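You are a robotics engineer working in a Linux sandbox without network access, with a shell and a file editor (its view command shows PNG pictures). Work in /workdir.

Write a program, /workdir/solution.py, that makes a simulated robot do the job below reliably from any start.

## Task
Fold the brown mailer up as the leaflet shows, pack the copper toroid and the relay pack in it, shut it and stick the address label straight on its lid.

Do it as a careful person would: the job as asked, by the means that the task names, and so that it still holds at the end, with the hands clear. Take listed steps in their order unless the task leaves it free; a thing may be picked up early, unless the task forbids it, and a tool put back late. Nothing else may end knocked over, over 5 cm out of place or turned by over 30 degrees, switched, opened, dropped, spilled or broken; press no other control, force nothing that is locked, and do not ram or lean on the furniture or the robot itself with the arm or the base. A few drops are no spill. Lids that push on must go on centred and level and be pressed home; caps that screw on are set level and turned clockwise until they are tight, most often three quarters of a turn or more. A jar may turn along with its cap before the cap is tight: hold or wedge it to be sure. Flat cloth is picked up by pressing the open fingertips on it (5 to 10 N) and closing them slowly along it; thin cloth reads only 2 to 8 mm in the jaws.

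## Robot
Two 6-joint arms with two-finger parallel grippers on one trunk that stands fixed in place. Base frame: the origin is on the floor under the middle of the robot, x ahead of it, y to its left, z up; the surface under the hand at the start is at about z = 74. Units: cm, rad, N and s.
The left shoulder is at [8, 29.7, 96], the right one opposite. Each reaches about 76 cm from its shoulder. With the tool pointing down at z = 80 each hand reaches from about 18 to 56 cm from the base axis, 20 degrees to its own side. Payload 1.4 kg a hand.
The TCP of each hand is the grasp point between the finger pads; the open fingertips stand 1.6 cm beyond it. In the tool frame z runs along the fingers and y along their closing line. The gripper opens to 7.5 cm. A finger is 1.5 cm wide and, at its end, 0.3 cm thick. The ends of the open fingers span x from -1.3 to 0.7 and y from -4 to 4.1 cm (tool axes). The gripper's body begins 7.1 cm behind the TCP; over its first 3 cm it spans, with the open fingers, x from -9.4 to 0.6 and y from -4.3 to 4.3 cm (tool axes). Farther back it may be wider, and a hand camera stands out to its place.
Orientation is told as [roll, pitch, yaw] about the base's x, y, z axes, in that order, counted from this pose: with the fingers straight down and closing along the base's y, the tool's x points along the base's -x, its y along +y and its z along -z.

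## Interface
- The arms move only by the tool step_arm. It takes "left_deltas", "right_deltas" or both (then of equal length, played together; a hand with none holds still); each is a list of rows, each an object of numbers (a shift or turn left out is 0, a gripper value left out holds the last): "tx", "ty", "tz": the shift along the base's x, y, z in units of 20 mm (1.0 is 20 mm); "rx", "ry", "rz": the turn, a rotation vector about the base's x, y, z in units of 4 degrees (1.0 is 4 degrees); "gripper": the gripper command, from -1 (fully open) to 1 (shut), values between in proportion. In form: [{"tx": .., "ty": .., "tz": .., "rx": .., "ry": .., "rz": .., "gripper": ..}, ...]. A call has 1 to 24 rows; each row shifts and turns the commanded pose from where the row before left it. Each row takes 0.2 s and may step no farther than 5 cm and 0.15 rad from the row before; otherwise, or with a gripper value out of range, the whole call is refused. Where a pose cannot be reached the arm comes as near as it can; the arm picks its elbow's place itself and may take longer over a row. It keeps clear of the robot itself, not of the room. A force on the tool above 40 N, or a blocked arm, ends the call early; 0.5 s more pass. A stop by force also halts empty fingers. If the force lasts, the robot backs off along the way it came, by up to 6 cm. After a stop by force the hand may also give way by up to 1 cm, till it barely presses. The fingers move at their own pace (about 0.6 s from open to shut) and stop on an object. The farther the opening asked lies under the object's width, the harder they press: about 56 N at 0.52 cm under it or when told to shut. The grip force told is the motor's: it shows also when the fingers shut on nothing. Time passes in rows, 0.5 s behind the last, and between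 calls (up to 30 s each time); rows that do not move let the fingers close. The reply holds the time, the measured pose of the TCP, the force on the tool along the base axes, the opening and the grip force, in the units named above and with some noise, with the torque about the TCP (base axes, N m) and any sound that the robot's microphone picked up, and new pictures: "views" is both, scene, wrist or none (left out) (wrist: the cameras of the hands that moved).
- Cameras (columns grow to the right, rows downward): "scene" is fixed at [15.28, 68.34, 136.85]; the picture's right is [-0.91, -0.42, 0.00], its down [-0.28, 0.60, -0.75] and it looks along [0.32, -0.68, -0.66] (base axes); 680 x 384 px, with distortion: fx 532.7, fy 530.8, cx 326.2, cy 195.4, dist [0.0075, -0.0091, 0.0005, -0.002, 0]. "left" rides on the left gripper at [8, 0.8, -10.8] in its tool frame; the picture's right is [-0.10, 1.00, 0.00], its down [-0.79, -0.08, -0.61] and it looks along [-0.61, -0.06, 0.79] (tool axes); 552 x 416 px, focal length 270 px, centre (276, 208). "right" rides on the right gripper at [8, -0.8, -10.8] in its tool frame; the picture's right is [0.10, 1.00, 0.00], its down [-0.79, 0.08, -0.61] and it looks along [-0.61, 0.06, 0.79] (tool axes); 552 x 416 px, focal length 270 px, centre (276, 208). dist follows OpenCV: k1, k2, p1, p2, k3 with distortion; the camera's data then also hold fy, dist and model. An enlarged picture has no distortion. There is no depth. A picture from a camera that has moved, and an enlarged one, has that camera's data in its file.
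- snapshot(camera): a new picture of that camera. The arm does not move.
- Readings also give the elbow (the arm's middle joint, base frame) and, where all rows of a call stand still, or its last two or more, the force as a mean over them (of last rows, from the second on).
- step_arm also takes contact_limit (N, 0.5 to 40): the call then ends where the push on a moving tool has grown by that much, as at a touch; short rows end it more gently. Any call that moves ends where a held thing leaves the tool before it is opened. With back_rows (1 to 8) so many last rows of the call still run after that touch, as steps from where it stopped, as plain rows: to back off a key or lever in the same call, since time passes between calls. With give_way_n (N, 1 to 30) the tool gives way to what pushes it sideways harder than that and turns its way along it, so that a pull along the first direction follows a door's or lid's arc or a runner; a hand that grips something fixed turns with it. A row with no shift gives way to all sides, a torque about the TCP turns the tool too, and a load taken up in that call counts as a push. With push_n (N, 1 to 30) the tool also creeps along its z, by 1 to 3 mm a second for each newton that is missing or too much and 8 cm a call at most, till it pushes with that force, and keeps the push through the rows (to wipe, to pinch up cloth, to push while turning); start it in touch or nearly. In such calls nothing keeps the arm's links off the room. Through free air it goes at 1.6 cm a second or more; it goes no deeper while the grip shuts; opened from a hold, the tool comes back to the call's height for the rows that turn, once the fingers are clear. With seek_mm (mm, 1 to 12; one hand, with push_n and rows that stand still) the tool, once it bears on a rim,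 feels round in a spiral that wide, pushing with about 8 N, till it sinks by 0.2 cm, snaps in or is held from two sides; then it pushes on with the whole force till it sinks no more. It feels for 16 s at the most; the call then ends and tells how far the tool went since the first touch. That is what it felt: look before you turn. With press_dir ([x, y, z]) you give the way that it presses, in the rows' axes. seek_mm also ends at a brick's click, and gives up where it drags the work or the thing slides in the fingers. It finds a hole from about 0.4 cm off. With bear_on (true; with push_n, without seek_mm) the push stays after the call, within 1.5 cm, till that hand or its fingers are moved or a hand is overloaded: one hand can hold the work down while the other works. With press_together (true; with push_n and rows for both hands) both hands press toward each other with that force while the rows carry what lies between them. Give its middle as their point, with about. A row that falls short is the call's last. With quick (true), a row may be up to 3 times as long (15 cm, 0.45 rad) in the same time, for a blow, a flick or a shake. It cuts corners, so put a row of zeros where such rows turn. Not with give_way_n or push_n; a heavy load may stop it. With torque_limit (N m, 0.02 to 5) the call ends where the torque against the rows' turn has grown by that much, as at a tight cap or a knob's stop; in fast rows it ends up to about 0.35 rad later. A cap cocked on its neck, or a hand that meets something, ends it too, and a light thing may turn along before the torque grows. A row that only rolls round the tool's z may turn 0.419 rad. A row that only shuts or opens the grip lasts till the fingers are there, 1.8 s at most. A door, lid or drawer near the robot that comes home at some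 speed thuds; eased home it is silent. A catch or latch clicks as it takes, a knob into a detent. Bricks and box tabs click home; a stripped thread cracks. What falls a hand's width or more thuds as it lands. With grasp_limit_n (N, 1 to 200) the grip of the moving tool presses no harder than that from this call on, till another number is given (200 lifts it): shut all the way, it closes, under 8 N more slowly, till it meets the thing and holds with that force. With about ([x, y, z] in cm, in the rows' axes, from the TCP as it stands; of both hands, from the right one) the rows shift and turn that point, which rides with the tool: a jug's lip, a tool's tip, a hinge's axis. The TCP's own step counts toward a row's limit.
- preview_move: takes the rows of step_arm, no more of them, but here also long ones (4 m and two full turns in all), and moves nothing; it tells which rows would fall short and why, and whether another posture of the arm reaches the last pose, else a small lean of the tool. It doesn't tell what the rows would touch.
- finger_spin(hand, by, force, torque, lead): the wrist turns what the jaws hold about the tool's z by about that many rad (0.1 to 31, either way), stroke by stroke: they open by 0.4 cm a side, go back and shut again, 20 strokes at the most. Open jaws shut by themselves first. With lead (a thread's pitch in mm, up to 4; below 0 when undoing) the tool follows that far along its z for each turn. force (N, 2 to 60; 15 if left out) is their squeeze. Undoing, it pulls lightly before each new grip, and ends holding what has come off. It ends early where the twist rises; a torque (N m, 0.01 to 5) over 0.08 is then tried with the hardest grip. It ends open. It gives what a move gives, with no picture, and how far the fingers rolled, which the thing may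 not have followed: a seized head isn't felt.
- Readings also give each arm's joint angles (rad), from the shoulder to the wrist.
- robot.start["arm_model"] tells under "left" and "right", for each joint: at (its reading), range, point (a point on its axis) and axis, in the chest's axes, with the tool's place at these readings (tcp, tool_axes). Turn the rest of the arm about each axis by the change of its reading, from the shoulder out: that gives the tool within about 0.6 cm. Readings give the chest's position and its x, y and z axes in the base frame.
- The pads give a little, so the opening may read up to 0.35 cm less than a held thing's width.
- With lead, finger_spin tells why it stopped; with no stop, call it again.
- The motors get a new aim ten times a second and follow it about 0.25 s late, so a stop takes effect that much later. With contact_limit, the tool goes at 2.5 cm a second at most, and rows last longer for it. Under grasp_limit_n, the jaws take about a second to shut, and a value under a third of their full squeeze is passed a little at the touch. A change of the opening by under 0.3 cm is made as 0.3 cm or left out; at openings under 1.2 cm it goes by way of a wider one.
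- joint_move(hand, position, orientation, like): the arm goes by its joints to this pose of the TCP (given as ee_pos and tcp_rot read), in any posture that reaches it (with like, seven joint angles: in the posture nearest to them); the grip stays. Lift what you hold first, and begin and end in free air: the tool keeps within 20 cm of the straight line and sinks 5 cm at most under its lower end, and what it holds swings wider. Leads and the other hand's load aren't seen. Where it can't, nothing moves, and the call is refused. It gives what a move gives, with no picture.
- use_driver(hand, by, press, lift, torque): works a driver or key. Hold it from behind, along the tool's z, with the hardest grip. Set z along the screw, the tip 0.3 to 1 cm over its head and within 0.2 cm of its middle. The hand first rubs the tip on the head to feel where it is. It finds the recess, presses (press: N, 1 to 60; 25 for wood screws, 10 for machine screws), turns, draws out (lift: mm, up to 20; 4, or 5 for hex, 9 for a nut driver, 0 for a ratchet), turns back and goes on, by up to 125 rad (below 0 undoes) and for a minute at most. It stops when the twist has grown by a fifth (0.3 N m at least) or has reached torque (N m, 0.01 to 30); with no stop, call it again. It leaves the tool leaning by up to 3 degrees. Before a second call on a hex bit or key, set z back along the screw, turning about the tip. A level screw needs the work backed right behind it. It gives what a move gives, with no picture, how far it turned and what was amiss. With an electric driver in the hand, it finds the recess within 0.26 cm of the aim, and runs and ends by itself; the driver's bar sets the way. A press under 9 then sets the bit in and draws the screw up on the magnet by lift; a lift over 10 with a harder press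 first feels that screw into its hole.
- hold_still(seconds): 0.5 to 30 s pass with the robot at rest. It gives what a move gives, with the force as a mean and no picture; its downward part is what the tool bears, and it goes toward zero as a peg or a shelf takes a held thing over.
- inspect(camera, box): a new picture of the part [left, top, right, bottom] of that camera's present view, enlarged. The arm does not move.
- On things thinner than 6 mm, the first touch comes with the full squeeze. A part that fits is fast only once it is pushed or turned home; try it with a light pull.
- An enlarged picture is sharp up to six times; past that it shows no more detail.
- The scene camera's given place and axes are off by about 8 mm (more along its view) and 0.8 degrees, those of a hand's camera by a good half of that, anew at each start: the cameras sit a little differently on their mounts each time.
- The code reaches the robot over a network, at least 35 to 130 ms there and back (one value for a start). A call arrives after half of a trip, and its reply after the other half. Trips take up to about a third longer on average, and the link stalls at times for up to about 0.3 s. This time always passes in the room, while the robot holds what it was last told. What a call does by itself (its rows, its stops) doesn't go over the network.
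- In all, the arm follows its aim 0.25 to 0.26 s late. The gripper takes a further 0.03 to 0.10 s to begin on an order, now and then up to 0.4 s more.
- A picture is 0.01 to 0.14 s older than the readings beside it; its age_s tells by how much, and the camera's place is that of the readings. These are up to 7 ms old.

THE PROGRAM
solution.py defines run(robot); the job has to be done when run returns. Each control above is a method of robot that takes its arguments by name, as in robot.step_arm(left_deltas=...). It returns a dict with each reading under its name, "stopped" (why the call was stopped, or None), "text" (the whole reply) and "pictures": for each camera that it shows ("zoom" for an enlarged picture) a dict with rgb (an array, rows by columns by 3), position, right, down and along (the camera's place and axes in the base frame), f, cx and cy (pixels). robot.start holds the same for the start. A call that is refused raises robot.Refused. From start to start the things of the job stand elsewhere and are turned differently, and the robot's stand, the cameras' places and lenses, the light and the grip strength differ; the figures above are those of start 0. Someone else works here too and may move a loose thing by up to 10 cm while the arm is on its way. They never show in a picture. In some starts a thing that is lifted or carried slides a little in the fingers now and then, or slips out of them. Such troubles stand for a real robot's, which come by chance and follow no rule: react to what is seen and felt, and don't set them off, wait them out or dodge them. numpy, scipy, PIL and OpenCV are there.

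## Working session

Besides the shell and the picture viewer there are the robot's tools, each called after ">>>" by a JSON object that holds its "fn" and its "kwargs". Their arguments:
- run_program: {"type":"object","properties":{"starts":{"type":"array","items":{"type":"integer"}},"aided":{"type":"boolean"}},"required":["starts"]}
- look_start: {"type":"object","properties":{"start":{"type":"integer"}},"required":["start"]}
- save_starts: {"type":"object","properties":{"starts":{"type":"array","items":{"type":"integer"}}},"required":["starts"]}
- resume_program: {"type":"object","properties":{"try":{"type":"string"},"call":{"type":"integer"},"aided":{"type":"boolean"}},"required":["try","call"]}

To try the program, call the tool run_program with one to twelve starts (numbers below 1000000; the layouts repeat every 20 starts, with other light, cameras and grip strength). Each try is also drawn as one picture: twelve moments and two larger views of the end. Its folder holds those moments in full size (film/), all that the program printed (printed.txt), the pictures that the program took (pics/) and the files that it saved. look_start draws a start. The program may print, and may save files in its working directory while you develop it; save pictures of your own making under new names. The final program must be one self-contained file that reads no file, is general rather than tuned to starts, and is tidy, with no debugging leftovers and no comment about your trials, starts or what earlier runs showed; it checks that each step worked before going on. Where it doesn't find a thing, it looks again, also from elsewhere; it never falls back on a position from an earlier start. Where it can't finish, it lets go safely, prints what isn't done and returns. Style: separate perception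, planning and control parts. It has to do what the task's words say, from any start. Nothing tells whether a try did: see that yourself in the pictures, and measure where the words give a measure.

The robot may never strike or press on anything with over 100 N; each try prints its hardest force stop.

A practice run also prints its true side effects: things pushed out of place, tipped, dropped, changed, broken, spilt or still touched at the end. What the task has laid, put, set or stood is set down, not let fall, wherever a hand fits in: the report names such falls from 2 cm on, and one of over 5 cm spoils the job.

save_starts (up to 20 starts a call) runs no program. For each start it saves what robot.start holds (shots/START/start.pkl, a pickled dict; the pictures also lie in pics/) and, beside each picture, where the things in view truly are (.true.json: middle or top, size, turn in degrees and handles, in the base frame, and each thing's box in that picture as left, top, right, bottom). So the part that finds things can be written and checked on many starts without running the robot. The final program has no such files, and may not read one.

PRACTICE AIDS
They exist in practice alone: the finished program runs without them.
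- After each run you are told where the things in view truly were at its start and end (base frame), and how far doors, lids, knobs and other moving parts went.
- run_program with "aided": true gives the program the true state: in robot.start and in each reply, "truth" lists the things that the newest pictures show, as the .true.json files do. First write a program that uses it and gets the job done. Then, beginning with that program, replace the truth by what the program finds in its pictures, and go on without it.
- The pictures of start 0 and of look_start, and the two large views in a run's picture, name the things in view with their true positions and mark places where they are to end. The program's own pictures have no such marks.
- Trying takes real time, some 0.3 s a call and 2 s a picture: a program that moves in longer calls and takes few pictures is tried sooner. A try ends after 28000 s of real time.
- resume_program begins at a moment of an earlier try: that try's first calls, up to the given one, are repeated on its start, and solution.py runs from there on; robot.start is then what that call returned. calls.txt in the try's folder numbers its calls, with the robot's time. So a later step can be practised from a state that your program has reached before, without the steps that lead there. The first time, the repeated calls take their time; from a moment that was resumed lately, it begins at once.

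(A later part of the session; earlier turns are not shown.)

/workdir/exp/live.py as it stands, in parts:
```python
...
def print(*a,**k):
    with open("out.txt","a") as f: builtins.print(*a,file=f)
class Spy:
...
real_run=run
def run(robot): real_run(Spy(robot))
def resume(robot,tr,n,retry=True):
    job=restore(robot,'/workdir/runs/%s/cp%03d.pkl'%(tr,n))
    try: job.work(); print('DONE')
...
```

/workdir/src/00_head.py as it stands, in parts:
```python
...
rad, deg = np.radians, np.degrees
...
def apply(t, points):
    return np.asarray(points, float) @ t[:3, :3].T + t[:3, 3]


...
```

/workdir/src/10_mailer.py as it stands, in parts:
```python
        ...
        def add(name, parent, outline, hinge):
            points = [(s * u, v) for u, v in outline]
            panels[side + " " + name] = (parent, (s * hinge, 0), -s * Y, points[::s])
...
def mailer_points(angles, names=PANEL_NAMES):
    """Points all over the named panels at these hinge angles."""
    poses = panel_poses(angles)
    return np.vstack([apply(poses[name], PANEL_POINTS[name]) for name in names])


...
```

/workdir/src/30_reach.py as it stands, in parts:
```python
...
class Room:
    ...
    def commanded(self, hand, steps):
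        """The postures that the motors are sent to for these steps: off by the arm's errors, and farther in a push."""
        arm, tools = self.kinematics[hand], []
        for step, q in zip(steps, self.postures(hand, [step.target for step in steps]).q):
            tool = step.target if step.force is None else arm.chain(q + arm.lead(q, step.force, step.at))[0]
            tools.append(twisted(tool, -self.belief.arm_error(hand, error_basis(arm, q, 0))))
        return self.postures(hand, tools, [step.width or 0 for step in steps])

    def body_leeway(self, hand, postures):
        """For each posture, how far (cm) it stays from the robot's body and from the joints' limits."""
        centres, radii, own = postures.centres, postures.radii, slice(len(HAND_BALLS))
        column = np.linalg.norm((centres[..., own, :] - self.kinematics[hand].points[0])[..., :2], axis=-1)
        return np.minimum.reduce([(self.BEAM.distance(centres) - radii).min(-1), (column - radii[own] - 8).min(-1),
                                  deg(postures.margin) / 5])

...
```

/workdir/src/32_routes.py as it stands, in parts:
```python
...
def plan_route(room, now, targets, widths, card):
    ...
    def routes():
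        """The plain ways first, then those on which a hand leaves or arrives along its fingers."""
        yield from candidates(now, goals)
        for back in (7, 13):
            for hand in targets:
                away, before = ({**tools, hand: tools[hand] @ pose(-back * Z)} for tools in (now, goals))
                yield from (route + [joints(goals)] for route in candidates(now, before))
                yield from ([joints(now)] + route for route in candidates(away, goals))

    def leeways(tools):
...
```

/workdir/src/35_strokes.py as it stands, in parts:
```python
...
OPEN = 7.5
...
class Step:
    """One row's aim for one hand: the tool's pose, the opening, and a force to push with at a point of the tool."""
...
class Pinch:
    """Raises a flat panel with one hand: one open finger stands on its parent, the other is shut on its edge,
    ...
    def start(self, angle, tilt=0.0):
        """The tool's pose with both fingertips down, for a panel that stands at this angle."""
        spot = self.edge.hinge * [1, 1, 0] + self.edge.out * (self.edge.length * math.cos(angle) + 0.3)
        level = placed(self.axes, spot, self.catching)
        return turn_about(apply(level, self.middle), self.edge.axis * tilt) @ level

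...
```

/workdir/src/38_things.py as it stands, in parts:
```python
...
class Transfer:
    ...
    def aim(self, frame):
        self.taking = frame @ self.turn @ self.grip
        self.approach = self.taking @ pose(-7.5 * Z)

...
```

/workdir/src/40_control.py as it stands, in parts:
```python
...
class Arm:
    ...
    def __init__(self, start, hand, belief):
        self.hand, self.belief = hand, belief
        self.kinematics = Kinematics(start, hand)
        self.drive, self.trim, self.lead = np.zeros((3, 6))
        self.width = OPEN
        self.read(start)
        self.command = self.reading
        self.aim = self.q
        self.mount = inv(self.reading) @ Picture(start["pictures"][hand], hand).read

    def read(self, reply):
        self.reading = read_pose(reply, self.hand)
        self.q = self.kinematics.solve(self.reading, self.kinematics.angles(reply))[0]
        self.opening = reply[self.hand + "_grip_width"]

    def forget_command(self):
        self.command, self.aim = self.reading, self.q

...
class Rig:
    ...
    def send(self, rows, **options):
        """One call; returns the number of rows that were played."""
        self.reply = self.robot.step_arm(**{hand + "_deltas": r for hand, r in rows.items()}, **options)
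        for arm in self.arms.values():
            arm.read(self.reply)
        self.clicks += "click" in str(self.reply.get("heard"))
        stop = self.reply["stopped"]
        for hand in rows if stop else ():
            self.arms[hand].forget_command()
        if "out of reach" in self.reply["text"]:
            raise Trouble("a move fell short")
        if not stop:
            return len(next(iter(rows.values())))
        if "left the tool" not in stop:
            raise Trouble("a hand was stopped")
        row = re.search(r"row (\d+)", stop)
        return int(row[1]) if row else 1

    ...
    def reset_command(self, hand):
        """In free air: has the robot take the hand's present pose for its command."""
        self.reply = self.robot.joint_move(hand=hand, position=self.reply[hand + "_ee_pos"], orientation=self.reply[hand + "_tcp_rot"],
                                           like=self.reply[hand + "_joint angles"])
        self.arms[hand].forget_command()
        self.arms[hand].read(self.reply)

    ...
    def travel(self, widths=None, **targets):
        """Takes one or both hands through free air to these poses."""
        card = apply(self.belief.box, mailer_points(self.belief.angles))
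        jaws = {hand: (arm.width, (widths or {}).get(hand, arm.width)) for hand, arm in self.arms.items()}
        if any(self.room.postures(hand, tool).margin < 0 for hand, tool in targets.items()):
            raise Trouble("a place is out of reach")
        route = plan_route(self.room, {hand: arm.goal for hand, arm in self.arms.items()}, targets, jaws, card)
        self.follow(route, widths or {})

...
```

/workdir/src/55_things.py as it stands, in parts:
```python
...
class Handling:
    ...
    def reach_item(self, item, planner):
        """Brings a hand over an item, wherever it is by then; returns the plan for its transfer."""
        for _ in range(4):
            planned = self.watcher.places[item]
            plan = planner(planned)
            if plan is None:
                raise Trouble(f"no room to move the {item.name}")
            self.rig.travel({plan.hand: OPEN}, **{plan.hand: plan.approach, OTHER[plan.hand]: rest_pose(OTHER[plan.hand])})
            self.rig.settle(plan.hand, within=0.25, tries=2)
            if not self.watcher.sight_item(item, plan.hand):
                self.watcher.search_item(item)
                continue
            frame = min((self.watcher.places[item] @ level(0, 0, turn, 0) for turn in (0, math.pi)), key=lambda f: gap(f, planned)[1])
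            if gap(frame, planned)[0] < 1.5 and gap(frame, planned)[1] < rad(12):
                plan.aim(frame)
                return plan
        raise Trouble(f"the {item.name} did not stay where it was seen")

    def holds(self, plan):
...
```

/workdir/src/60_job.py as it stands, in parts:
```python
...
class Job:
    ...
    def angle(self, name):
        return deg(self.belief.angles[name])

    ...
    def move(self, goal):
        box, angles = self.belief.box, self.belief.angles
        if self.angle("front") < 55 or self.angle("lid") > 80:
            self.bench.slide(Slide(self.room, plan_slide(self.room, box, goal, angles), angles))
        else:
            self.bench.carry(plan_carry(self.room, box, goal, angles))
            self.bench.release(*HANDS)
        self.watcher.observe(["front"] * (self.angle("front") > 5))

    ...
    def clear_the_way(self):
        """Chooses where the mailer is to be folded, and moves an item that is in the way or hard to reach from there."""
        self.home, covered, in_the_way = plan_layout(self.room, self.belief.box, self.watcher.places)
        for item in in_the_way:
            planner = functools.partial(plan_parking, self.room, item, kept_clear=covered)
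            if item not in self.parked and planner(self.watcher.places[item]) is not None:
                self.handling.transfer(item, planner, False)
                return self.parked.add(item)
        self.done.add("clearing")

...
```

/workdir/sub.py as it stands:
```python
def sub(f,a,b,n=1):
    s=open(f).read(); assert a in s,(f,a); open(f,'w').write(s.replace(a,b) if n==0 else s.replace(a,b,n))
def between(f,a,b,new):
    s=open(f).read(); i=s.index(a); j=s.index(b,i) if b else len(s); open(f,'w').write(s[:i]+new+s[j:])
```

```bash
cd /workdir && cat src/35_strokes.py src/37_places.py
```

```text
# ---------------------------------------------------------------- planning: strokes, in the mailer's frame

OPEN = 7.5
CREASE_MOMENT = 0.7  # N cm, for each cm of crease
PRESS = 20.0  # N: with which a hand holds the blank down
FACE_SLOPE = rad(8)  # of the fingers' outer faces


class Step:
    """One row's aim for one hand: the tool's pose, the opening, and a force to push with at a point of the tool."""

    def __init__(self, target, width=None, force=None, at=(0, 0, TIP)):
        self.target, self.width, self.force, self.at = target, width, force, at

    def within(self, frame):
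        return Step(frame @ self.target, self.width, None if self.force is None else frame[:3, :3] @ self.force, self.at)


def raised(tool, height):
    return pose(height * Z) @ tool


class Edge:
    """A spot on the outer edge of a panel that lies on the table, and the arc on which it rises."""

    def __init__(self, name, spot):
        _, point, self.axis, _ = PANELS[name]
        self.name, self.out = name, np.cross(Z, self.axis)
        self.moment = CREASE_MOMENT * np.ptp(PANELS[name][3] @ self.axis)
        self.length = (vec(*spot, 0) - point) @ self.out
        self.hinge = vec(*spot, CARD / 2) - self.length * self.out

    def direction(self, angle):
        return self.out * math.cos(angle) + Z * math.sin(angle)


class Pinch:
    """Raises a flat panel with one hand: one open finger stands on its parent, the other is shut on its edge,
    and the hand rolls over the standing finger."""

    PRESS, PACE = 23.0, rad(7)
    TILTS = (-0.7, -0.7, -1.6, 0.2)  # degrees by which the standing finger is the lower one, from try to try

    def __init__(self, edge, hand, side, slant, roll):
        self.edge, self.hand, self.roll = edge, hand, rad(roll)
        upright = aimed(Z + side * math.tan(rad(slant)), side)
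        outer, self.middle = np.sign(upright[:, 1] @ edge.out) * Y, vec(0.45 * np.sign(slant), 0, TIP)
        self.catching, self.standing = self.middle + 3.73 * outer, self.middle - 3.8 * outer
        self.axes = rot(-edge.axis * (CARD + 0.03) / OPEN) @ upright
        self.stroke = [Step(raised(self.start(0), 2.5))] + self.rolling(self.start(0), np.linspace(0, self.roll, 3), self.PRESS)

    def start(self, angle, tilt=0.0):
        """The tool's pose with both fingertips down, for a panel that stands at this angle."""
        spot = self.edge.hinge * [1, 1, 0] + self.edge.out * (self.edge.length * math.cos(angle) + 0.3)
        level = placed(self.axes, spot, self.catching)
        return turn_about(apply(level, self.middle), self.edge.axis * tilt) @ level

    def rolling(self, start, rolls, press):
        return [Step(turn_about(apply(start, self.standing), self.edge.axis * roll) @ start, 0, -Z * press, self.standing)
                for roll in rolls]

    def fits(self, room, frame, card):
        return room.allows(self.hand, [step.within(frame) for step in self.stroke], card)


class Press:
    """Holds the mailer down with the shut fingertips."""

    def __init__(self, axes, point, force=PRESS, width=0.0, touched=()):
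        lowest = tip_corner(axes, -Z) * [1, abs(axes[2, 1]) > 0.05, 1]
        self.tool, self.force, self.width, self.touched = placed(axes, point, lowest), -Z * force, width, touched
        self.approach = raised(self.tool, 2)

    def taking(self):
        return [Step(raised(self.tool, 1))] + touch_down(self.tool, -self.force[2])

    def loosening(self):
        return []

    def leaving(self):
        return [Step(self.tool, force=-Z * press) for press in (5, 0)] + [Step(raised(self.tool, z)) for z in (0.5, 1.5, 3)]


def presses(hand, points, frame, height=CARD, force=PRESS, touched=()):
    """Ways for one hand to press on one of these points, the more upright ones first."""
    side = frame[:3, :3].T @ Y * -SIDES[hand]
    near = frame[:3, :3].T @ -X
    leans = [(15, 15), (25, 0), (25, 25), (5, 30), (25, -15), (38, 0), (35, 25), (15, 40), (38, -20), (48, 0), (45, 30),
             (54, 0), (54, 25)]
    axes = [aimed(Z + side * math.tan(rad(out)) + near * math.tan(rad(back)),
                  near * math.cos(rad(turn)) + side * math.sin(rad(turn))) for out, back in leans for turn in (45, 0, 90)]
    return [Press(a, vec(*point, height), force, 0.0, touched) for point in points for a in axes]


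class Grip:
    """Holds the mailer by the faces of a panel."""

    width = 5.0

    def __init__(self, tool, touched, first, force=5, reach_in=5.0):
        """`first` is the pose in which the panel is taken."""
        self.tool, self.touched, self.first, self.force, self.reach_in = tool, touched, first, -Z * force, reach_in
        self.approach = self.first @ pose(-reach_in * Z)

    def taking(self):
        return ([Step(blend(self.approach, self.first, share)) for share in (0.2, 0.5, 0.76, 1, 1)]
                + [Step(self.first, 0)] * 4 + self.setting())

    def setting(self):
        return [Step(blend(self.first, self.tool, share), force=self.force) for share in np.linspace(0.2, 1, 5)]

    def loosening(self):
        return [Step(self.tool, 0, self.force * 0.3)] + [Step(self.tool, self.width)] * 2

    def leaving(self):
        return [Step(self.tool @ pose(-Z * self.reach_in * k)) for k in (0.2, 0.6, 1)]


class FrontGrip(Grip):
    """Holds the mailer by its front wall, and sets that wall upright."""

    def __init__(self, hand, angles, along, slant, height=2.8, width=5.0):
        side, self.width, self.wall = SIDES[hand] * X, width, angles["front"]
        flat = placed(aimed(-Y + side * math.tan(rad(slant)), side), vec(0, -HALF_WIDTH - height, CARD / 2) + along * side, (0, 0, TIP))
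        upright, first = (panel_poses({"front": wall})["front"] @ flat for wall in (rad(89), self.wall))
        super().__init__(upright, ("front",), first, 9)

    def lifting(self, tilts):
        """Steps that tilt the mailer about its back edge by so many degrees."""
        return [Step(tilted(rad(tilt)) @ self.tool) for tilt in tilts]


def front_grips(hand, angles):
    return [FrontGrip(hand, angles, along, slant) for slant in (28, 38) for along in (4.4, 3.2)]


class Fold:
    """Folds a raised panel right over with the flat of the shut fingers while the other hand holds the blank."""

    DEPTH = 1.4

    def __init__(self, edge, hand, side, slant, lean, anchors):
        """The fingers slant to one side, and lean outward, by so many degrees."""
        self.edge, self.hand, self.anchors, self.hold = edge, hand, anchors, None
        self.axes = aimed(Z + edge.out * math.tan(rad(lean)) + side * math.tan(rad(slant)), side)
        self.face = rad(90 - lean) + FACE_SLOPE
        self.corner = tip_corner(self.axes, -edge.out - Z)
        self.stroke = [Step(self.tool(a, self.DEPTH, beyond)) for a, beyond in zip(rad([25, 65, 110, 178]), (1, 0, 0, 0))]

    def tool(self, angle, depth=0.0, beyond=0.0):
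        """The tool's pose with the panel's edge lying on the finger, `depth` above its tip."""
        edge = self.edge
        tip = (edge.hinge + edge.length * edge.direction(angle) - depth * edge.direction(max(angle, self.face))
               - CARD / 2 * edge.direction(angle + math.pi / 2))
        return placed(self.axes, tip + beyond * edge.out, self.corner)

    def fits(self, room, frame, card):
        """Whether both hands have room with the mailer in this frame; chooses the holding hand's pose."""
        if not room.allows(self.hand, [step.within(frame) for step in self.stroke], card):
            return False
        holder, name = OTHER[self.hand], self.edge.name
        swept = [{name: angle} for angle in rad([45, 70, 90, 110, 135, 160])]
        self.hold = choose_hold(room, holder, frame, presses(holder, self.anchors, frame), self.stroke, swept)
        return self.hold is not None


class Carry:
    """Slides the mailer by a grip on its front wall."""

    def __init__(self, hand, grip, start, goal):
        self.hand, self.grip, self.start, self.goal = hand, grip, start, goal

    def fits(self, room, angles):
        for share in (0, 0.5, 1):
            frame = blend(self.start, self.goal, share)
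            stroke = [Step(frame @ tool, self.grip.width) for tool in (self.grip.approach, self.grip.first)]
            if not room.allows(self.hand, stroke, standing_card(frame, [angles], self.grip.touched)):
                return False
        return True


def plan_carry(room, start, goal, angles):
    for hand in HANDS:
        for grip in front_grips(hand, angles) + [FrontGrip(hand, angles, 2.4, 17)]:
            if Carry(hand, grip, start, goal).fits(room, angles):
                return Carry(hand, grip, start, goal)
    raise Trouble("no room to slide the mailer")


class Together:
    """Strokes of several kinds that must all have room; of each kind the first that has is chosen."""

    def __init__(self, *kinds):
        self.kinds, self.chosen = kinds, []

    def fits(self, room, frame, card):
        found = (next((way for way in ways if way.fits(room, frame, card)), None) for ways in self.kinds)
        self.chosen = list(itertools.takewhile(bool, found))
        return len(self.chosen) == len(self.kinds)


def pinches(name, hands=HANDS):
    """The ways to raise the flat front wall, or the flat back wall by an ear, the preferred ones first."""
    along, out = (3.5, -10.2) if name == "front" else (9.9, 9.87)
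    return [Pinch(Edge(name, (along * SIDES[hand], out)), hand, SIDES[hand] * X, slant, roll)
            for roll in (33, 26) for slant in (0, 8, 15) for hand in hands]


def front_folds():
    """The ways to fold the raised front wall over."""
    return [Fold(Edge("front", (5.5 * s, -10.2)), hand, s * X, slant, lean, [(-2 * s, 2.6), (-4 * s, 2.6)])
            for lean in (0, -10) for slant in (12, 22, 30) for hand, s in SIDES.items()]


def touch_down(tool, press, at=(0, 0, TIP)):
    """Steps that bring the fingertips down on a spot and press."""
    return [Step(raised(tool, z)) for z in (0.5, 0.15)] + [Step(tool, force=-Z * press * k, at=at) for k in (0.3, 0.65, 1, 1)]
# ---------------------------------------------------------------- planning: where the mailer should lie

BEST_PLACE = level(37.5, 0, rad(-92))


def fitting(room, frame, ways, angles, name):
    """The first of these ways to work on a panel for which there is room with the mailer in this frame, or None."""
    card = standing_card(frame, [angles], family(name))
    return next((way for way in ways if way.fits(room, frame, card)), None)


def mailer_room(room, frames, angles):
    """For each frame, how far the mailer stays from the things around it, from the robot, and from toppling off the table."""
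    shape = mailer_points(angles)
    shape = shape[np.unique(np.rint(shape / 2.2), axis=0, return_index=True)[1]]
    shape = np.vstack([shape[::3], Model(np.eye(4), angles).points[::3]])
    gaps = []
    for part in np.array_split(np.asarray(frames), len(frames) // 1000 + 1):
        points = shape @ np.swapaxes(part[:, :3, :3], 1, 2) + part[:, None, :3, 3]
        limits = [thing.distance(points) for thing in room.things.values()] + [points[..., 0] - 10.5]
        limits.append(np.where(shape[:, 2] > 1.2, room.BEAM.distance(points), np.inf))
        gaps.append(np.minimum(np.min(limits, (0, 2)), part[:, 0, 3] + 3.5 * part[:, 0, 1] - room.things["table"].edge - 5))
    return np.concatenate(gaps)


def awkwardness(frame, wanted):
    shift = np.abs(frame[:2, 3] - wanted[:2, 3])
    return shift @ [1, 0.12] + 0.3 * deg(abs(wrap(yaw_of(frame) - yaw_of(wanted))))


def best_frame(room, wanted, angles, suits):
    """The frame nearest to the wanted one in which the mailer has room and which suits the next job, also if it is
    missed a little; or None."""
    frames = sorted((level(wanted[0, 3] + x, y, yaw_of(wanted) + rad(turn)) for x in np.arange(-9, 7.6, 1.5)
                     for y in wanted[1, 3] + np.arange(-21, 22, 3) for turn in (0, -4, 4, -9, 9, -16, 16, -25, 25, -35, 35)),
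                    key=lambda frame: awkwardness(frame, wanted))
    front = 11.5 if angles["front"] < rad(55) else 6
    frames = [frame for frame, spare in zip(frames, mailer_room(room, frames, angles))
              if spare > 0.7 and min(apply(frame, vec(u, -front, 0))[0] for u in (-4, 4)) > room.things["table"].edge]
    fallback = None
    for frame in filter(suits, frames[:200]):
        if all(suits(frame @ level(0, 0.6 * way, rad(2 * way), 0)) for way in (-1, 1)):
            return frame
        fallback = frame if fallback is None else fallback
    return fallback


def frames_between(start, goal):
    count = max(1, math.ceil(max(np.array(gap(start, goal)) / [1.2, rad(4)])))
    return [blend(start, goal, share) for share in np.linspace(0, 1, count + 1)]


def plan_slide(room, start, goal, angles):
    """Frames, closely spaced, through which the mailer can slide from one to another."""
    direct = frames_between(start, goal)
    spare = mailer_room(room, direct, angles)
    if spare.min() > min(spare[0], spare[-1], 1.5) - 0.25:
        return direct
    axes = np.arange(16, 54, 1.5), np.arange(-26, 27, 2.0), rad(np.arange(0, 360, 10))
    states = np.stack(np.meshgrid(*axes, indexing="ij"), -1)
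    index = np.arange(states.size // 3).reshape(states.shape[:3])
    frames = np.array([level(*state) for state in states.reshape(-1, 3)])
    toll = 1 + 12 * np.maximum(0, 2 - mailer_room(room, frames, angles)) ** 2
    toll[np.r_[index[[0, -1]].ravel(), index[:, [0, -1]].ravel()]] = 1e6
    links = [(index.ravel(), np.roll(index, step, (0, 1, 2)).ravel(), np.linalg.norm(np.multiply(step, [1.5, 2, 2.6])))
             for step in itertools.product((-1, 0, 1), repeat=3) if any(step)]
    first, second, costs = (np.concatenate(parts) for parts in zip(*[(a, b, length * (toll[a] + toll[b])) for a, b, length in links]))
    nearest = lambda frame: np.argmin(np.linalg.norm(frames[:, :2] - frame[:2], axis=(1, 2)) + 1e-5 * toll
                                      + 20 * np.linalg.norm(frames[:, :2, 0] - frame[:2, 0], axis=1))
    before = dijkstra(csr_matrix((costs, (first, second))), indices=nearest(goal), return_predecessors=True)[1]
    nodes = [nearest(start)]
    while before[nodes[-1]] >= 0:
        nodes.append(before[nodes[-1]])
    corners = [start] + list(frames[nodes[1:-1]]) + [goal]
    spare, path, here = mailer_room(room, corners, angles), [start], 0
    while here < len(corners) - 1:
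        there = next((k for k in range(len(corners) - 1, here + 1, -1)
                      if mailer_room(room, frames_between(corners[here], corners[k]), angles).min()
                      > min(spare[here:k + 1].min(), 1.5) - 0.25), here + 1)
        path, here = path + frames_between(corners[here], corners[there])[1:], there
    return path


class Slide:
    """Slides the mailer along as much of a path as one hand can, with its open fingertips pressed on the card."""

    PRESS = 16.0

    def __init__(self, room, path, angles):
        shut = angles["lid"] > rad(80)
        spots = [(0, 0)] if shut else [(0, 0), (0, 3.5), (0, 7.3), (0, 14.5), (-5, 0), (5, 0), (-11.5, 0), (11.5, 0), (0, -6)]
        lying = lambda tips: all(abs(v) < 3.8 if shut else lies_flat((u, v), angles) for u, v, _ in tips)
        tips = vec(0, 4.2, TIP) * vec(1, 1, 1, 1, -1, 1).reshape(2, 3)
        holds = [placed(aimed(Z + side * math.tan(rad(lean)), side), vec(*spot, CARD + HEIGHT * shut), (0.3 * (lean > 0), 0, TIP))
                 for spot in spots for side in map(heading, rad(np.arange(0, 360, 30))) for lean in (0, 10)]
        holds = np.array([hold for hold in holds if lying(apply(hold, tips))])
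        tools = np.array(path)[None] @ holds[:, None]
        card = None if shut else standing_card(path[0], [angles])
        best = (0, None, None, 0)
        for hand in HANDS:
            postures = room.postures(hand, tools, OPEN)
            spare = np.minimum(room.leeway(hand, postures), tools[..., 0, 3] - room.things["table"].edge - 4.5)
            spare[:, 0] = np.minimum(spare[:, 0], room.leeway(hand, room.postures(hand, raised(tools[:, 0], 4), OPEN), card))
            spare[:, 1:][np.abs(np.diff(postures.q, axis=1)).max(-1) > 1] = 0
            spare = np.minimum.accumulate(spare, 1)
            reached = np.sum(spare > 1.2, 1)
            merit = (reached + 0.4 * np.minimum(spare[np.arange(len(holds)), reached - 1], 3)
                     - 0.05 * np.linalg.norm(holds[:, :2, 3] - [0, 2], axis=1) + 0.5 * (holds[:, 2, 2] < -0.999)) * (reached > 1)
            best = max(best, (merit.max(), hand, holds[merit.argmax()], reached[merit.argmax()]), key=lambda choice: choice[0])
        _, self.hand, self.hold, reached = best
        if self.hand is None:
            raise Trouble("no room to slide the mailer")
        self.path = path[:reached]


def vantage(room, hand, target, bearings, elevations, distances, card):
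    """The first pose with room for the hand from which its camera sees a point clear of the fingers."""
    lens = vec(8, 0, -10.8)
    tools = [placed(aimed(side * math.cos(rad(up + 16)) + Z * math.sin(rad(up + 16)), side),
                    target + distance * (side * math.cos(rad(up)) + Z * math.sin(rad(up))), lens)
             for side in map(heading, bearings) for distance in distances for up in elevations]
    spare = room.leeway(hand, room.postures(hand, tools, OPEN), card)
    return tools[np.argmax(np.minimum(spare, 1.5))]


def vantages(room, box, angles):
    """Poses from which both hands see the whole mailer."""
    points = apply(box, mailer_points(angles))
    middle = (points.min(0) + points.max(0)) / 2 * [1, 1, 0] + Z * (TABLE_Z + 4)
    for turn in (0, 15, 30):
        tools = {hand: vantage(room, hand, middle, -side * rad(np.array([125, 110, 140, 95, 75]) - turn), (42, 36, 48), (38, 34), points)
                 for hand, side in SIDES.items()}
        left, right = (room.postures(hand, tools[hand]) for hand in HANDS)
        if clearance(left.centres, right.centres, left.radii) > ARM_GAP + 2:
            return tools
    return {hand: rest_pose(hand, 100) for hand in HANDS}


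def survey_poses(shift):
    """Poses of both hands that between them show the whole table."""
    for x, y, z, turn, lean in ((25, 27, 101, -20, 0), (25, 27, 101, 22, 0), (38, 24, 99, -5, 28)):
        yield {hand: pose((x + shift, -side * (y - shift), z - shift / 2), rot(Z * rad(-side * turn)) @ rot(-Y * rad(lean)) @ TOOL_DOWN) for hand, side in SIDES.items()}


def calibration_poses(room, hand, middle):
    """Varied poses from which a hand sees the flat blank."""
    side = SIDES[hand]
    tools = [pose(middle + [x, side * y, z], rot(Z * rad(side * turn)) @ rot(Y * rad(pitch)) @ rot(X * rad(side * roll)) @ TOOL_DOWN)
             for x, y, z, turn, pitch, roll in ((5, -10, 14, 0, 0, 0), (3, -4, 10, 50, -25, 0), (0, 0, 10, -20, -25, 20),
                                                (0, -4, 9, 30, 0, -25), (3, -9, 8, 80, -10, 0), (3, 0, 8, 0, -20, 0))]
    return [tool for tool, spare in zip(tools, room.leeway(hand, room.postures(hand, tools, OPEN))) if spare > 1]
```

```bash
cd /workdir && cat > e1.py <<'E'
from sub import *
f='src/60_job.py'
sub(f,'if item not in self.parked and','if item.name not in self.parked and')
sub(f,'self.parked.add(item)','self.parked.add(item.name)')
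sub(f,'["front"] * (self.angle("front") > 5)','["front"] if self.angle("front") > 5 else []')
f='src/40_control.py'
sub(f,'''        self.width = OPEN
        self.read(start)''','''        self.width, self.lost = OPEN, False
        self.read(start)''')
sub(f,'''        if "out of reach" in self.reply["text"]:
''','''        if "out of reach" in self.reply["text"]:
            for hand in rows:
                self.arms[hand].lost = True
''')
sub(f,'''        self.arms[hand].forget_command()
        self.arms[hand].read(self.reply)
''','''        self.arms[hand].forget_command()
        self.arms[hand].read(self.reply)
        self.arms[hand].lost = False
''')
sub(f,'''        card = apply(self.belief.box, mailer_points(self.belief.angles))
        jaws =''','''        for hand in targets:
            if self.arms[hand].lost:
                self.reset_command(hand)
        card = apply(self.belief.box, mailer_points(self.belief.angles))
        jaws =''')
f='src/55_things.py'
sub(f,'''                plan.aim(frame)
                return plan
''','''                plan.aim(frame)
                if self.room.body_leeway(plan.hand, self.room.commanded(plan.hand, [Step(plan.taking, OPEN)])).min() > 0.4:
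                    return plan
''')
f='exp/live.py'
sub(f,'''def run(robot): real_run(Spy(robot))
def resume(robot,tr,n,retry=True):
''','''FROM=[None]
def run(robot):
    try:
        if robot.start['time']>1: resume(robot,*FROM)
        else: real_run(Spy(robot))
    except Exception: print('CRASH',traceback.format_exc()[-1500:])
def resume(robot,tr,n,retry=True):
''')
E
python3 e1.py; cat > exp/p2.py <<'E'
START=int(os.getcwd().split('start')[-1])
if START%2: Pinch.PACE=rad(4.5)
FROM[:]=['119_start34',514]
PEEK|={'wedged','leaned','led','pressed','laid','left','hovering','pinched','lifted'}
E
python3 build.py exp/live.py exp/p2.py; cat src/36_pushes.py
```

```text
def _finger_surface():
    """Points over the finger on the tool's +y side, with the jaws shut."""
    points = []
    for back in np.r_[np.arange(0, 3, 0.25), np.arange(3, 7.3, 0.5)]:
        low, high, thickness = finger_section(back)
        points += [(x, y, TIP - back) for x in np.linspace(low, high, 3 + int(2 * (high - low))) for y in (0, thickness)]
    return np.array(points)


FINGER_SURFACE = _finger_surface()


def leaning(side, back, camera):
    """Tool axes with the wrist so many degrees toward the mailer's right and toward its front."""
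    return aimed(Z + X * math.tan(rad(side)) - Y * math.tan(rad(back)), camera)


class Stage:
    """A moment of a push: hinge angles (degrees), the fingertip's spot on the panel, the tool's axes, the force,
    how far the finger stays off the panel, and the opening."""

    def __init__(self, angles, spot, axes, force=0.0, off=0.0, width=0.0):
        self.angles, self.spot, self.axes, self.force, self.off, self.width = angles, vec(*spot), axes, force, off, width

    def toward(self, other, share):
        mix = lambda a, b: a + (b - a) * share
        return Stage({name: mix(angle, other.angles[name]) for name, angle in self.angles.items()},
                     mix(self.spot, other.spot), blend(pose(rotation=self.axes), pose(rotation=other.axes), share)[:3, :3],
                     mix(self.force, other.force), mix(self.off, other.off), mix(self.width, other.width))


class Push:
    """Turns panels by pushing on the outside of one of them with a finger, while the other hand holds the mailer."""

    GAIN, CORRECTIONS = 1.2, 2  # N for each cm that the finger trails, and how often that is made up at a stage

    def __init__(self, hand, panel, angles, stages, returns, holds, finger=0, touched=(), reach_in=4.5):
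        """`returns` are the stages on the way back; `finger` picks one of the open fingers by its side of the tool;
        `touched` are further panels that the fingers may touch; `holds` gives the other hand's choices for a frame."""
        self.hand, self.panel, self.rest, self.stages, self.returns = hand, panel, angles, stages, returns
        self.holds, self.finger, self.touched, self.hold, self.reach_in = holds, finger, [panel, *touched], None, reach_in

    def tip(self, stage):
        return vec(0, self.finger * stage.width / 2, TIP)

    def angles(self, stage):
        return {**self.rest, **{name: rad(angle) for name, angle in stage.angles.items()}}

    def normal(self, stage):
        return panel_poses(self.angles(stage))[self.panel][:3, 2]

    def step(self, stage, more=np.zeros(3)):
        """The step at which the finger lies against the panel, by its tip or by its face."""
        panel = panel_poses(self.angles(stage))[self.panel]
        tool = placed(stage.axes, apply(panel, vec(*stage.spot, 0)), self.tip(stage))
        sides = [self.finger] if stage.width else (-1, 1)
        surface = np.vstack([(FINGER_SURFACE + Y * stage.width / 2) * [1, side, 1] for side in sides])
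        local = apply(inv(panel) @ tool, surface)
        through = np.where(inside_polygon(PANELS[self.panel][3], local), local[:, 2], -np.inf)
        first = np.argmax(through)
        return Step(pose(-panel[:3, 2] * (through[first] + stage.off)) @ tool, stage.width,
                    panel[:3, :3] @ self.force(stage) + more, surface[first])

    def force(self, stage):
        """The finger's force, in the axes of the flat blank."""
        return stage.force * Z

    def between(self, a, b, stride=0.9):
        """The stages after a up to b, one for each row."""
        stages = (a, a.toward(b, 0.5), b)
        tools = [self.step(stage).target for stage in stages]
        tips = [apply(tool, self.tip(stage)) for tool, stage in zip(tools, stages)]
        count = math.ceil(max(np.linalg.norm(np.diff(tips, axis=0), axis=1).sum() / stride, gap(tools[0], tools[2])[1] / 0.07, 1))
        return [a.toward(b, (i + 1) / count) for i in range(count)]

    def drawn_back(self, stage, share=1.0):
        return self.step(stage).target @ pose(-Z * self.reach_in * share)

    def fits(self, room, frame, _):
        """Whether both hands have room with the mailer in this frame; chooses the holding hand's pose."""
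        stages = self.stages[:1] + [a.toward(b, share) for a, b in zip(self.stages, self.stages[1:]) for share in (0.5, 1)]
        stroke = [self.step(stage) for stage in stages]
        ends = [Step(self.drawn_back(stage), stage.width) for stage in (self.stages[0], self.returns[-1])]
        if not room.allows(self.hand, [step.within(frame) for step in stroke + ends], None):
            return False
        states = [self.angles(stage) for stage in stages]
        others = [name for name in PANEL_NAMES if name not in self.touched]
        for state, step in zip(states, stroke):
            postures = room.postures(self.hand, frame @ step.target, step.width)
            if (card_gap(postures, standing_card(frame, [state], self.touched), slice(None)) < 0.2
                    or card_gap(postures, standing_card(frame, [state], others), slice(FINGER_BALLS, None)) < 0.3):
                return False
        if self.holds is None:
            return True
        self.hold = choose_hold(room, OTHER[self.hand], frame, self.holds(frame), stroke + ends,
                                states + [self.angles(self.returns[-1])])
        return self.hold is not None


class Swing(Push):
    """Turns a panel that is gripped by its faces; the stages give the tool's axes in the flat blank."""

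    def step(self, stage, more=np.zeros(3)):
        panel = panel_poses(self.angles(stage))[self.panel]
        return Step(panel @ placed(stage.axes, vec(*stage.spot, CARD / 2), (0, 0, TIP)), stage.width, more)


def pressing(hand, points):
    return lambda frame: presses(hand, points, frame)


def among(holds):
    return lambda _: holds


def card_gap(postures, card, balls):
    """Least distance from some of a hand's balls to these points of card."""
    return (cKDTree(card).query(postures.centres[balls])[0] - postures.radii[balls]).min() if len(card) else np.inf


def back_wall_pushes(angles, start, end, hands=HANDS):
    """The ways to lift the back wall over by the side edge of the tuck."""
    for lean, back in ((48, 20), (48, 35), (48, 45)):
        for hand in hands:
            s = SIDES[hand]
            stage = lambda wall, force, off=0.0: Stage(
                {"back": wall, "lid": 9 * force, "tuck": 2 * force}, (5.6 * s, 21),
                leaning(s * lean, np.interp(wall, [20, 80], [back, 0]), -Y), force, off)
            stages = [stage(start, 0, 0 if start < 20 else 1.5)]
            stages += [stage(wall, 0.9) for wall in np.linspace(start + 12, end, math.ceil((end - start) / 30))]
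            anchors = [(-7 * s, -2), (-7.8 * s, -3)] if start < 20 else [(-u * s, -2.5) for u in (12, 13.5, 16.5)]
            yield Push(hand, "tuck", angles, stages, [stage(0.56 * end, 0, 0.8)], pressing(OTHER[hand], anchors))


def front_wall_raisings(angles):
    """The ways to fold the front wall over, and before that to raise it if it is too flat to get behind."""
    return [Together(front_folds()) if angles["front"] > rad(16) else Together(front_folds(), pinches("front"))]


def back_wall_raisings(angles):
    """The ways to lift the flat back wall by an ear, so that the other hand gets under the tuck."""
    return [Together(back_wall_pushes(angles, 7, 85, [hand]), pinches("back", [OTHER[hand]])) for hand in HANDS]


def back_wall_uprightings(angles):
    """The ways to hold the back wall against its ears' stop, so that it stays nearly upright."""
    for push in back_wall_pushes(angles, deg(angles["back"]), 97):
        push.returns[0].angles["back"] = 84
        yield push


def wall_creases(angles):
    """The ways to press the raised back wall as far over as it goes, so that it will stay upright."""
    for lean, back, u in ((52, -14, 0), (58, -14, 0), (52, -20, 2)):
        for hand, s in SIDES.items():
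            stage = lambda wall, force, off=0.0: Stage({"back": wall, "lid": 3 * force}, (u * s, 13.2),
                                                       leaning(s * lean, np.interp(wall, [75, 105, 145], [back, 0, 8]), -Y), force, off)
            stages = [stage(deg(angles["back"]), 0, 1.5), stage(105, 0.6), stage(130, 1.2), stage(143, 3.5)]
            yield Push(hand, "lid", angles, stages, [stage(110, 0), stage(84, 0, 1)],
                       pressing(OTHER[hand], [(-u * s, -2.5) for u in (12, 13.5, 16.5)]), touched=["tuck"])


def back_ear_pushes(side, angles, end=152):
    """The ways to sweep an ear of the back wall round until it nearly lies on that wall."""
    name, s = side + " back ear", SIDES[side]
    start = deg(angles[name])
    for lean, back, turn in ((55, 46, 100), (53, 40, 90)):
        axes = leaning(s * lean, back, s * heading(rad(-s * turn)))
        stage = lambda ear, force, off=0.0: Stage({name: ear, "back": np.interp(ear, [60, 150], [91, 72])},
                                                  (11.6 * s, HALF_WIDTH + np.interp(ear, [0, 156], [2.4, 1.9])), axes, force, off)
        stages = [stage(start, 0, 1.6)] + [stage(ear, np.interp(ear, [30, 90], [2.2, 1.5]))
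                                           for ear in np.linspace(start + 25, end, math.ceil((end - start) / 32))]
        yield Push(side, name, {**angles, "front": rad(89)}, stages, [stage(120, 0), stage(88, 0, 0.7)],
                   among(front_grips(OTHER[side], angles)))


def front_ear_swings(side, angles):
    """The ways to grip an ear of the front wall from above and turn it round."""
    name, s = side + " front ear", SIDES[side]
    for end, slant, start in ((160, 0, 20), (156, 8, 24), (160, 0, 32)):
        axes = aimed(-Y - s * X * math.tan(rad(slant)), -s * X)
        stage = lambda ear, width=0: Stage({name: ear}, (11.5 * s, -7.1), axes, 0, 0, width)
        start = max(start, deg(angles[name]))
        yield Swing(side, name, angles, [stage(start, 5), stage(start), stage(90), stage(end)], [stage(94), stage(94, 2.5)],
                    pressing(OTHER[side], [(-u * s, v) for u, v in ((5, 0), (12, 0), (13.5, -2.5))]), touched=["front"])


def roll_pushes(side, angles):
    """The ways to raise a side wall and curl its strip over the ears, ending with a finger on either side of it."""
    s = SIDES[side]
    names = [side + part for part in (" outer", " top", " inner")]
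    for back in (31, 36, 25):
        def stage(wall, top, inner, reach, lean, force, width=0.0):
            return Stage(dict(zip(names, (wall, top, inner))), (s * (15.11 + reach), np.interp(wall, [15, 70], [-2.5, 0])),
                         leaning(s * lean, np.interp(wall, [20, 90], [5, back]), -Y), force, 0, width)
        stages = [stage(5, 4, 3, 4.4, 52, 0), stage(15, 12, 6, 4.2, 48, 0.7), stage(40, 22, 10, 3.6, 32, 0.7),
                  stage(65, 22, 10, 3.6, 15, 0.7), stage(88, 24, 10, 3.6, 5, 0.8), stage(92, 48, 12, 3.6, 0, 1.6, 3.0),
                  stage(91, 76, 12, 3.8, 0, 1.6, 5.8), stage(90, 96, 20, 4.0, 0, 1.6, 5.2),
                  stage(90, 96, 48, 4.2, 0, 1.6, 3.8), stage(90, 90, 70, 4.2, 0, 1.6, 2.4)]
        yield Push(side, names[2], {**angles, "front": rad(89)}, stages, stages[-1:], among(front_grips(OTHER[side], angles)), s,
                   names[:2] + [side + " front ear", side + " back ear"])


def both_rolls(angles):
    return [Together(*(roll_pushes(side, angles) for side in SIDES))]


def across(side, slant):
    """Tool axes for gripping a panel by its faces, with the wrist toward the blank's back and so far to one side."""
    return aimed(Y * math.cos(rad(slant)) + SIDES[side] * X * math.sin(rad(slant)), SIDES[side] * X - Y)


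def tuck_grips(hand, angles, then):
    """Holds on the flat tuck's side edge, which take the lid from some hinge angles to others."""
    flats = [placed(across(hand, slant), vec(5.6 * SIDES[hand], 20.8, CARD / 2), (0, 0, TIP)) for slant in (79, 85)]
    return [Grip(panel_poses(then)["tuck"] @ flat, ("tuck",), panel_poses(angles)["tuck"] @ flat, 1, 3.4) for flat in flats]


def leaned(angles, lean):
    """The hinge angles once the lid has been taken to a slope in degrees, with the back wall giving its share."""
    wall = angles["back"] + 0.35 * (rad(lean) - slope(angles, "lid"))
    return {**angles, "back": wall, "lid": rad(lean) - wall}


def swing(hand, name, angles, spot, axes, course, holds):
    """Grips a panel and takes it through a course of slopes for the lid and angles for itself; the last is its rest."""
    def stage(state, width=0):
        lid = leaned(angles, state[0])
        return Stage({"back": deg(lid["back"]), "lid": deg(lid["lid"]), name: state[1]}, spot, axes, 0, 0, width)
    return Swing(hand, name, angles, [stage(course[0], 5.5)] + [stage(state) for state in course[:-1]],
                 [stage(course[-1]), stage(course[-1], 2.5)], among(holds), touched=["lid", "tuck", hand + " wing"])


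def wing_swings(side, angles):
    """The ways to crease a wing while the other hand holds the lid upright, with the tuck bent out of the way."""
    name, held = side + " wing", {**angles, "tuck": angles["tuck"] - rad(11)}
    for end in (152, 148, 143):
        course = [(88, angle) for angle in (deg(angles[name]), 75, end, 92)]
        for slant in (35, 32):
            yield swing(side, name, held, (11.7 * SIDES[side], 15.3), across(side, slant), course,
                        tuck_grips(OTHER[side], angles, leaned(held, 88)))


def tuck_swings(angles):
    """The ways to crease the tuck, while the other hand tilts the mailer back to bring the turn within the wrist's range."""
    for tilt in (20, 24, 28, 32):
        for slant in (60, 50, 72):
            for hand, s in SIDES.items():
                stage = lambda tuck, share, width=0: Stage({"tilt": tilt * share, "lid": -4 * share, "tuck": tuck}, (5.7 * s, 21.1),
                                                           across(hand, slant), 0, 0, width)
                start, grips = deg(angles["tuck"]), [FrontGrip(OTHER[hand], angles, 2.6, low, 3.7, 3.2) for low in (59, 55)]
                yield Swing(hand, "tuck", angles, [stage(start, 0, 5), stage(start, 0), stage(max(start, 45), 0.7), stage(109, 1)],
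                            [stage(75, 0.5), stage(60, 0), stage(60, 0, 2)], among(grips),
                            touched=["lid", hand + " wing"], reach_in=3.6)


def lid_presses(hand, frame, spot, force):
    """Ways to press on the level lid."""
    return presses(hand, [spot], frame, HEIGHT + CARD, force, ("lid", "tuck", "left wing", "right wing"))


class FrontStop:
    """A finger before the front wall, for the mailer to lean on."""

    width, touched = 0.0, ("front",)

    def __init__(self, axes, along):
        self.tool = placed(axes, vec(along, -HALF_WIDTH, 3.2), tip_corner(axes, Y))
        self.force, self.approach = Y * 0.01, pose(vec(0, -2, 2)) @ self.tool

    def taking(self):
        return [Step(pose(vec(0, -y, z)) @ self.tool) for y, z in ((2, 1), (1.8, 0), (1.2, 0), (0.6, 0), (0, 0))]

    def loosening(self):
        return []

    def leaving(self):
        return [Step(pose(vec(0, -y, 0)) @ self.tool @ pose(-back * Z)) for y, back in ((0.5, 0), (1, 1), (1, 3), (1, 5), (1, 7))]


class Shutting:
    """Shuts the lid with one open hand: its front finger bends the tuck in, the other closes on the lid behind it,
    the wedge so held is led in behind the front wall, and the rear finger presses the lid down. The other hand keeps
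    the mailer from sliding while the lid is steep."""

    REACH, WIDE = 3.6, 5.6  # of the fingertips beyond the tuck's crease, and their opening at first

    def __init__(self, hand, angles, side, first):
        """The wrist leans to the side throughout, and at first by so many degrees to the front."""
        self.hand, self.rest, self.hold = hand, angles, None
        self.upright = aimed(Z + SIDES[hand] * X * math.tan(rad(side)), SIDES[hand] * X)
        start, bent = vec(deg(angles["lid"]), deg(angles["tuck"]), first), vec(10, 100, -20)
        wedge = lambda lid, tuck: (lid + tuck / 2 - 90, 2 * self.REACH * math.cos(rad(tuck / 2)))
        mixes = lambda a, b, count: np.linspace(a, b, count + 1)[1:]
        self.approach = raised(self.step("tuck", start[:2], first, self.WIDE).target, 2.5)
        self.bending = [Step(raised(self.approach, -down), self.WIDE) for down in (1, 1.8, 2.4)]
        self.bending += [self.step("tuck", row[:2], row[2], self.WIDE, row[3]) for row in mixes([*start, 0.8], [*bent, 2.5], 7)]
        self.bending += [self.step("tuck", row[:2], *row[2:], 2.5) for row in mixes([*bent, self.WIDE], [18, 102, *wedge(18, 102)], 4)]
        self.leaning = [self.step("lid", state, *wedge(*state), 2.5, np.interp(state[0], [20, 50], [2.5, 1.3]))
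                        for state in mixes([18, 102], [46, 106], 9)]
        self.leading = [self.step("lid", state, *wedge(*state), 3, 0.7) for state in mixes([46, 106], [58, 116], 4)]
        self.leading += [self.step("lid", (lid, 90), 26, 3.8, 3.5) for lid in mixes(58, 72, 4)]
        self.pressing = [self.step("lid", (lid, 90), lean, width, 4) for lid, lean, width in mixes([72, 26, 3.8], [77, 0, 4.4], 5)]
        self.pressing += [self.step("lid", (lid, 90), 0, width, force) for lid, width, force in (
            (78, 5.4, 5), (79, 6.4, 5), (83, 6.4, 6), (87, 6.4, 8), (90, 6.4, 10), (90, 6.4, 13), (90, 6.4, 13))]

    def state(self, lid, tuck):
        return {**self.rest, "lid": rad(lid), "tuck": rad(tuck)}

    def step(self, panel, state, lean, width, down=0.0, forward=0.0):
        """The step with a fingertip on the tuck or the lid, at these angles of the two; the wrist leans to the front."""
        way, axes = 1 if panel == "tuck" else -1, rot(X * rad(lean)) @ self.upright
        spot = vec(SIDES[self.hand], PANELS["tuck"][1][1] + way * self.REACH, 0)
        tip = vec(0.6, -way * np.sign(self.upright[1, 1]) * width / 2, TIP)
        return Step(placed(axes, apply(panel_poses(self.state(*state))[panel], spot), tip), width, -Z * down - Y * forward, tip)

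    def fits(self, room, frame, _):
        held = [Step(self.approach, self.WIDE)] + self.bending[::3] + self.leaning[::-4]
        if not room.allows(self.hand, [step.within(frame) for step in held + self.leading[::-3] + self.pressing[::2]], None):
            return False
        s = -SIDES[self.hand]
        stops = [FrontStop(leaning(s * side, front, s * X), s * along) for along in (1, 2.5) for side in (48, 56) for front in (14, 24)]
        self.hold = choose_hold(room, OTHER[self.hand], frame, stops, held, [self.rest, self.state(46, 106)])
        return self.hold is not None


def shuttings(angles):
    return (Shutting(hand, angles, side, first) for first in (-8, 4) for side in (30, 40) for hand in HANDS)
```

>>> {"fn": "resume_program", "kwargs": {"try": "119_start34", "call": 514, "aided": true}}

```text
start 34: the program ran to its end; ended at 1367 s after 168 calls; force stops 0; side effects: none; picture: runs/123_start34/film.png
truly, at the start (base frame, cm): brown mailer middle [38.2, 2.4, 74.1], turned -85.0 degrees; copper toroid middle [48.5, 26.3, 74.8], turned 20.0 degrees; brown mailer inside top [38.6, 2.4, 74.3], turned -85.0 degrees; relay pack middle [32.5, 27.2, 74.8], turned -124.0 degrees; address label middle [57.9, -29.0, 81.6], turned -109.0 degrees; brown mailer left inner wall middle [36.7, 20.2, 74.1], turned to -0.0 degrees (shut 90.0, open 0.0); brown mailer left wall top middle [36.9, 17.1, 74.1], turned to -0.0 degrees (shut 90.0, open 0.0); brown mailer left outer wall middle [37.2, 14.0, 74.1], turned to -0.0 degrees (shut 90.0, open 0.0); brown mailer left front ear middle [30.2, 12.2, 74.1], turned to -0.0 degrees (shut 90.0, open 0.0); brown mailer left back ear middle [44.5, 13.4, 74.1], turned to 0.0 degrees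 (shut 90.0, open 0.0); brown mailer right front ear middle [32.0, -8.6, 74.1], turned to -0.0 degrees (shut 90.0, open 0.0); brown mailer right wall top middle [39.6, -12.3, 74.1], turned to -0.0 degrees (shut 90.0, open 0.0); brown mailer right outer wall middle [39.3, -9.2, 74.1], turned to -0.0 degrees (shut 90.0, open 0.0); brown mailer right inner wall middle [39.8, -15.4, 74.1], turned to -0.0 degrees (shut 90.0, open 0.0); brown mailer front wall middle [31.0, 1.7, 74.1], turned to 0.0 degrees (shut 90.0, open 0.0); brown mailer left lid wing middle [51.8, 13.3, 74.1], turned to 0.0 degrees (shut 90.0, open 0.0)
truly, at the end (base frame, cm): brown mailer middle [38.4, 0.1, 74.1], turned -96.0 degrees; relay pack middle [40.2, 4.3, 75.1], turned 82.0 degrees; address label middle [57.9, -29.0, 81.6], turned -109.0 degrees; brown mailer right wall top middle [37.5, -8.4, 79.8], turned to 78.6 degrees (shut 90.0, open 0.0); brown mailer left wall top middle [39.3, 8.6, 79.8], turned to 81.4 degrees (shut 90.0, open 0.0); brown mailer right lid wing middle [37.3, -7.5, 78.9], turned to 90.4 degrees (shut 90.0, open 0.0); brown mailer right outer wall middle [37.4, -8.7, 77.0], turned to 89.6 degrees (shut 90.0, open 0.0); brown mailer left lid wing middle [39.0, 7.8, 78.9], turned to 89.8 degrees (shut 90.0, open 0.0); brown mailer right inner wall middle [37.5, -8.0, 77.2], turned to 100.6 degrees (shut 90.0, open 0.0); brown mailer left outer wall middle [39.3, 8.9, 77.0], turned to 89.6 degrees (shut 90.0, open 0.0); brown mailer left inner wall middle [39.3, 8.2, 77.1], turned to 97.7 degrees (shut 90.0, open 0.0); label feeder middle [63.3, -30.9, 77.7], turned -109.0 degrees; brown mailer lid middle [38.6, 0.1, 80.9], turned to 74.6 degrees (shut 90.0, open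 0.0); brown mailer tuck flap middle [34.3, 0.5, 79.5], turned to 101.5 degrees (shut 90.0, open 0.0); brown mailer front wall middle [33.8, 0.6, 76.9], turned to 89.7 degrees (shut 90.0, open 0.0); brown mailer back wall middle [42.9, -0.4, 77.0], turned to 90.7 degrees (shut 90.0, open 0.0)
truly, parts that move: brown mailer left inner wall turns from 90 (shut) to 0 (open) degrees: -0 at the start, -0 to 97.8 on the way, 97.7 at the end; brown mailer left wall top turns from 90 (shut) to 0 (open) degrees: -0 at the start, -0 to 81.5 on the way, 81.4 at the end; brown mailer left outer wall turns from 90 (shut) to 0 (open) degrees: -0 at the start, -0 to 89.6 on the way, 89.6 at the end; brown mailer left front ear turns from 90 (shut) to 0 (open) degrees: -0 at the start, -0 to 89.4 on the way, 89.4 at the end; brown mailer left back ear turns from 90 (shut) to 0 (open) degrees: 0 at the start, 0 to 89.4 on the way, 89.4 at the end; brown mailer right front ear turns from 90 (shut) to 0 (open) degrees: -0 at the start, -0 to 89.4 on the way, 89.4 at the end; brown mailer right wall top turns from 90 (shut) to 0 (open) degrees: -0 at the start, -0 to 78.9 on the way, 78.6 at the end; brown mailer right outer wall turns from 90 (shut) to 0 (open) degrees: -0 at the start, -0 to 89.6 on the way, 89.6 at the end
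```

```bash
cd /workdir; ls runs | tail -3
```

```text
122_start4
122_start7
123_start34
```

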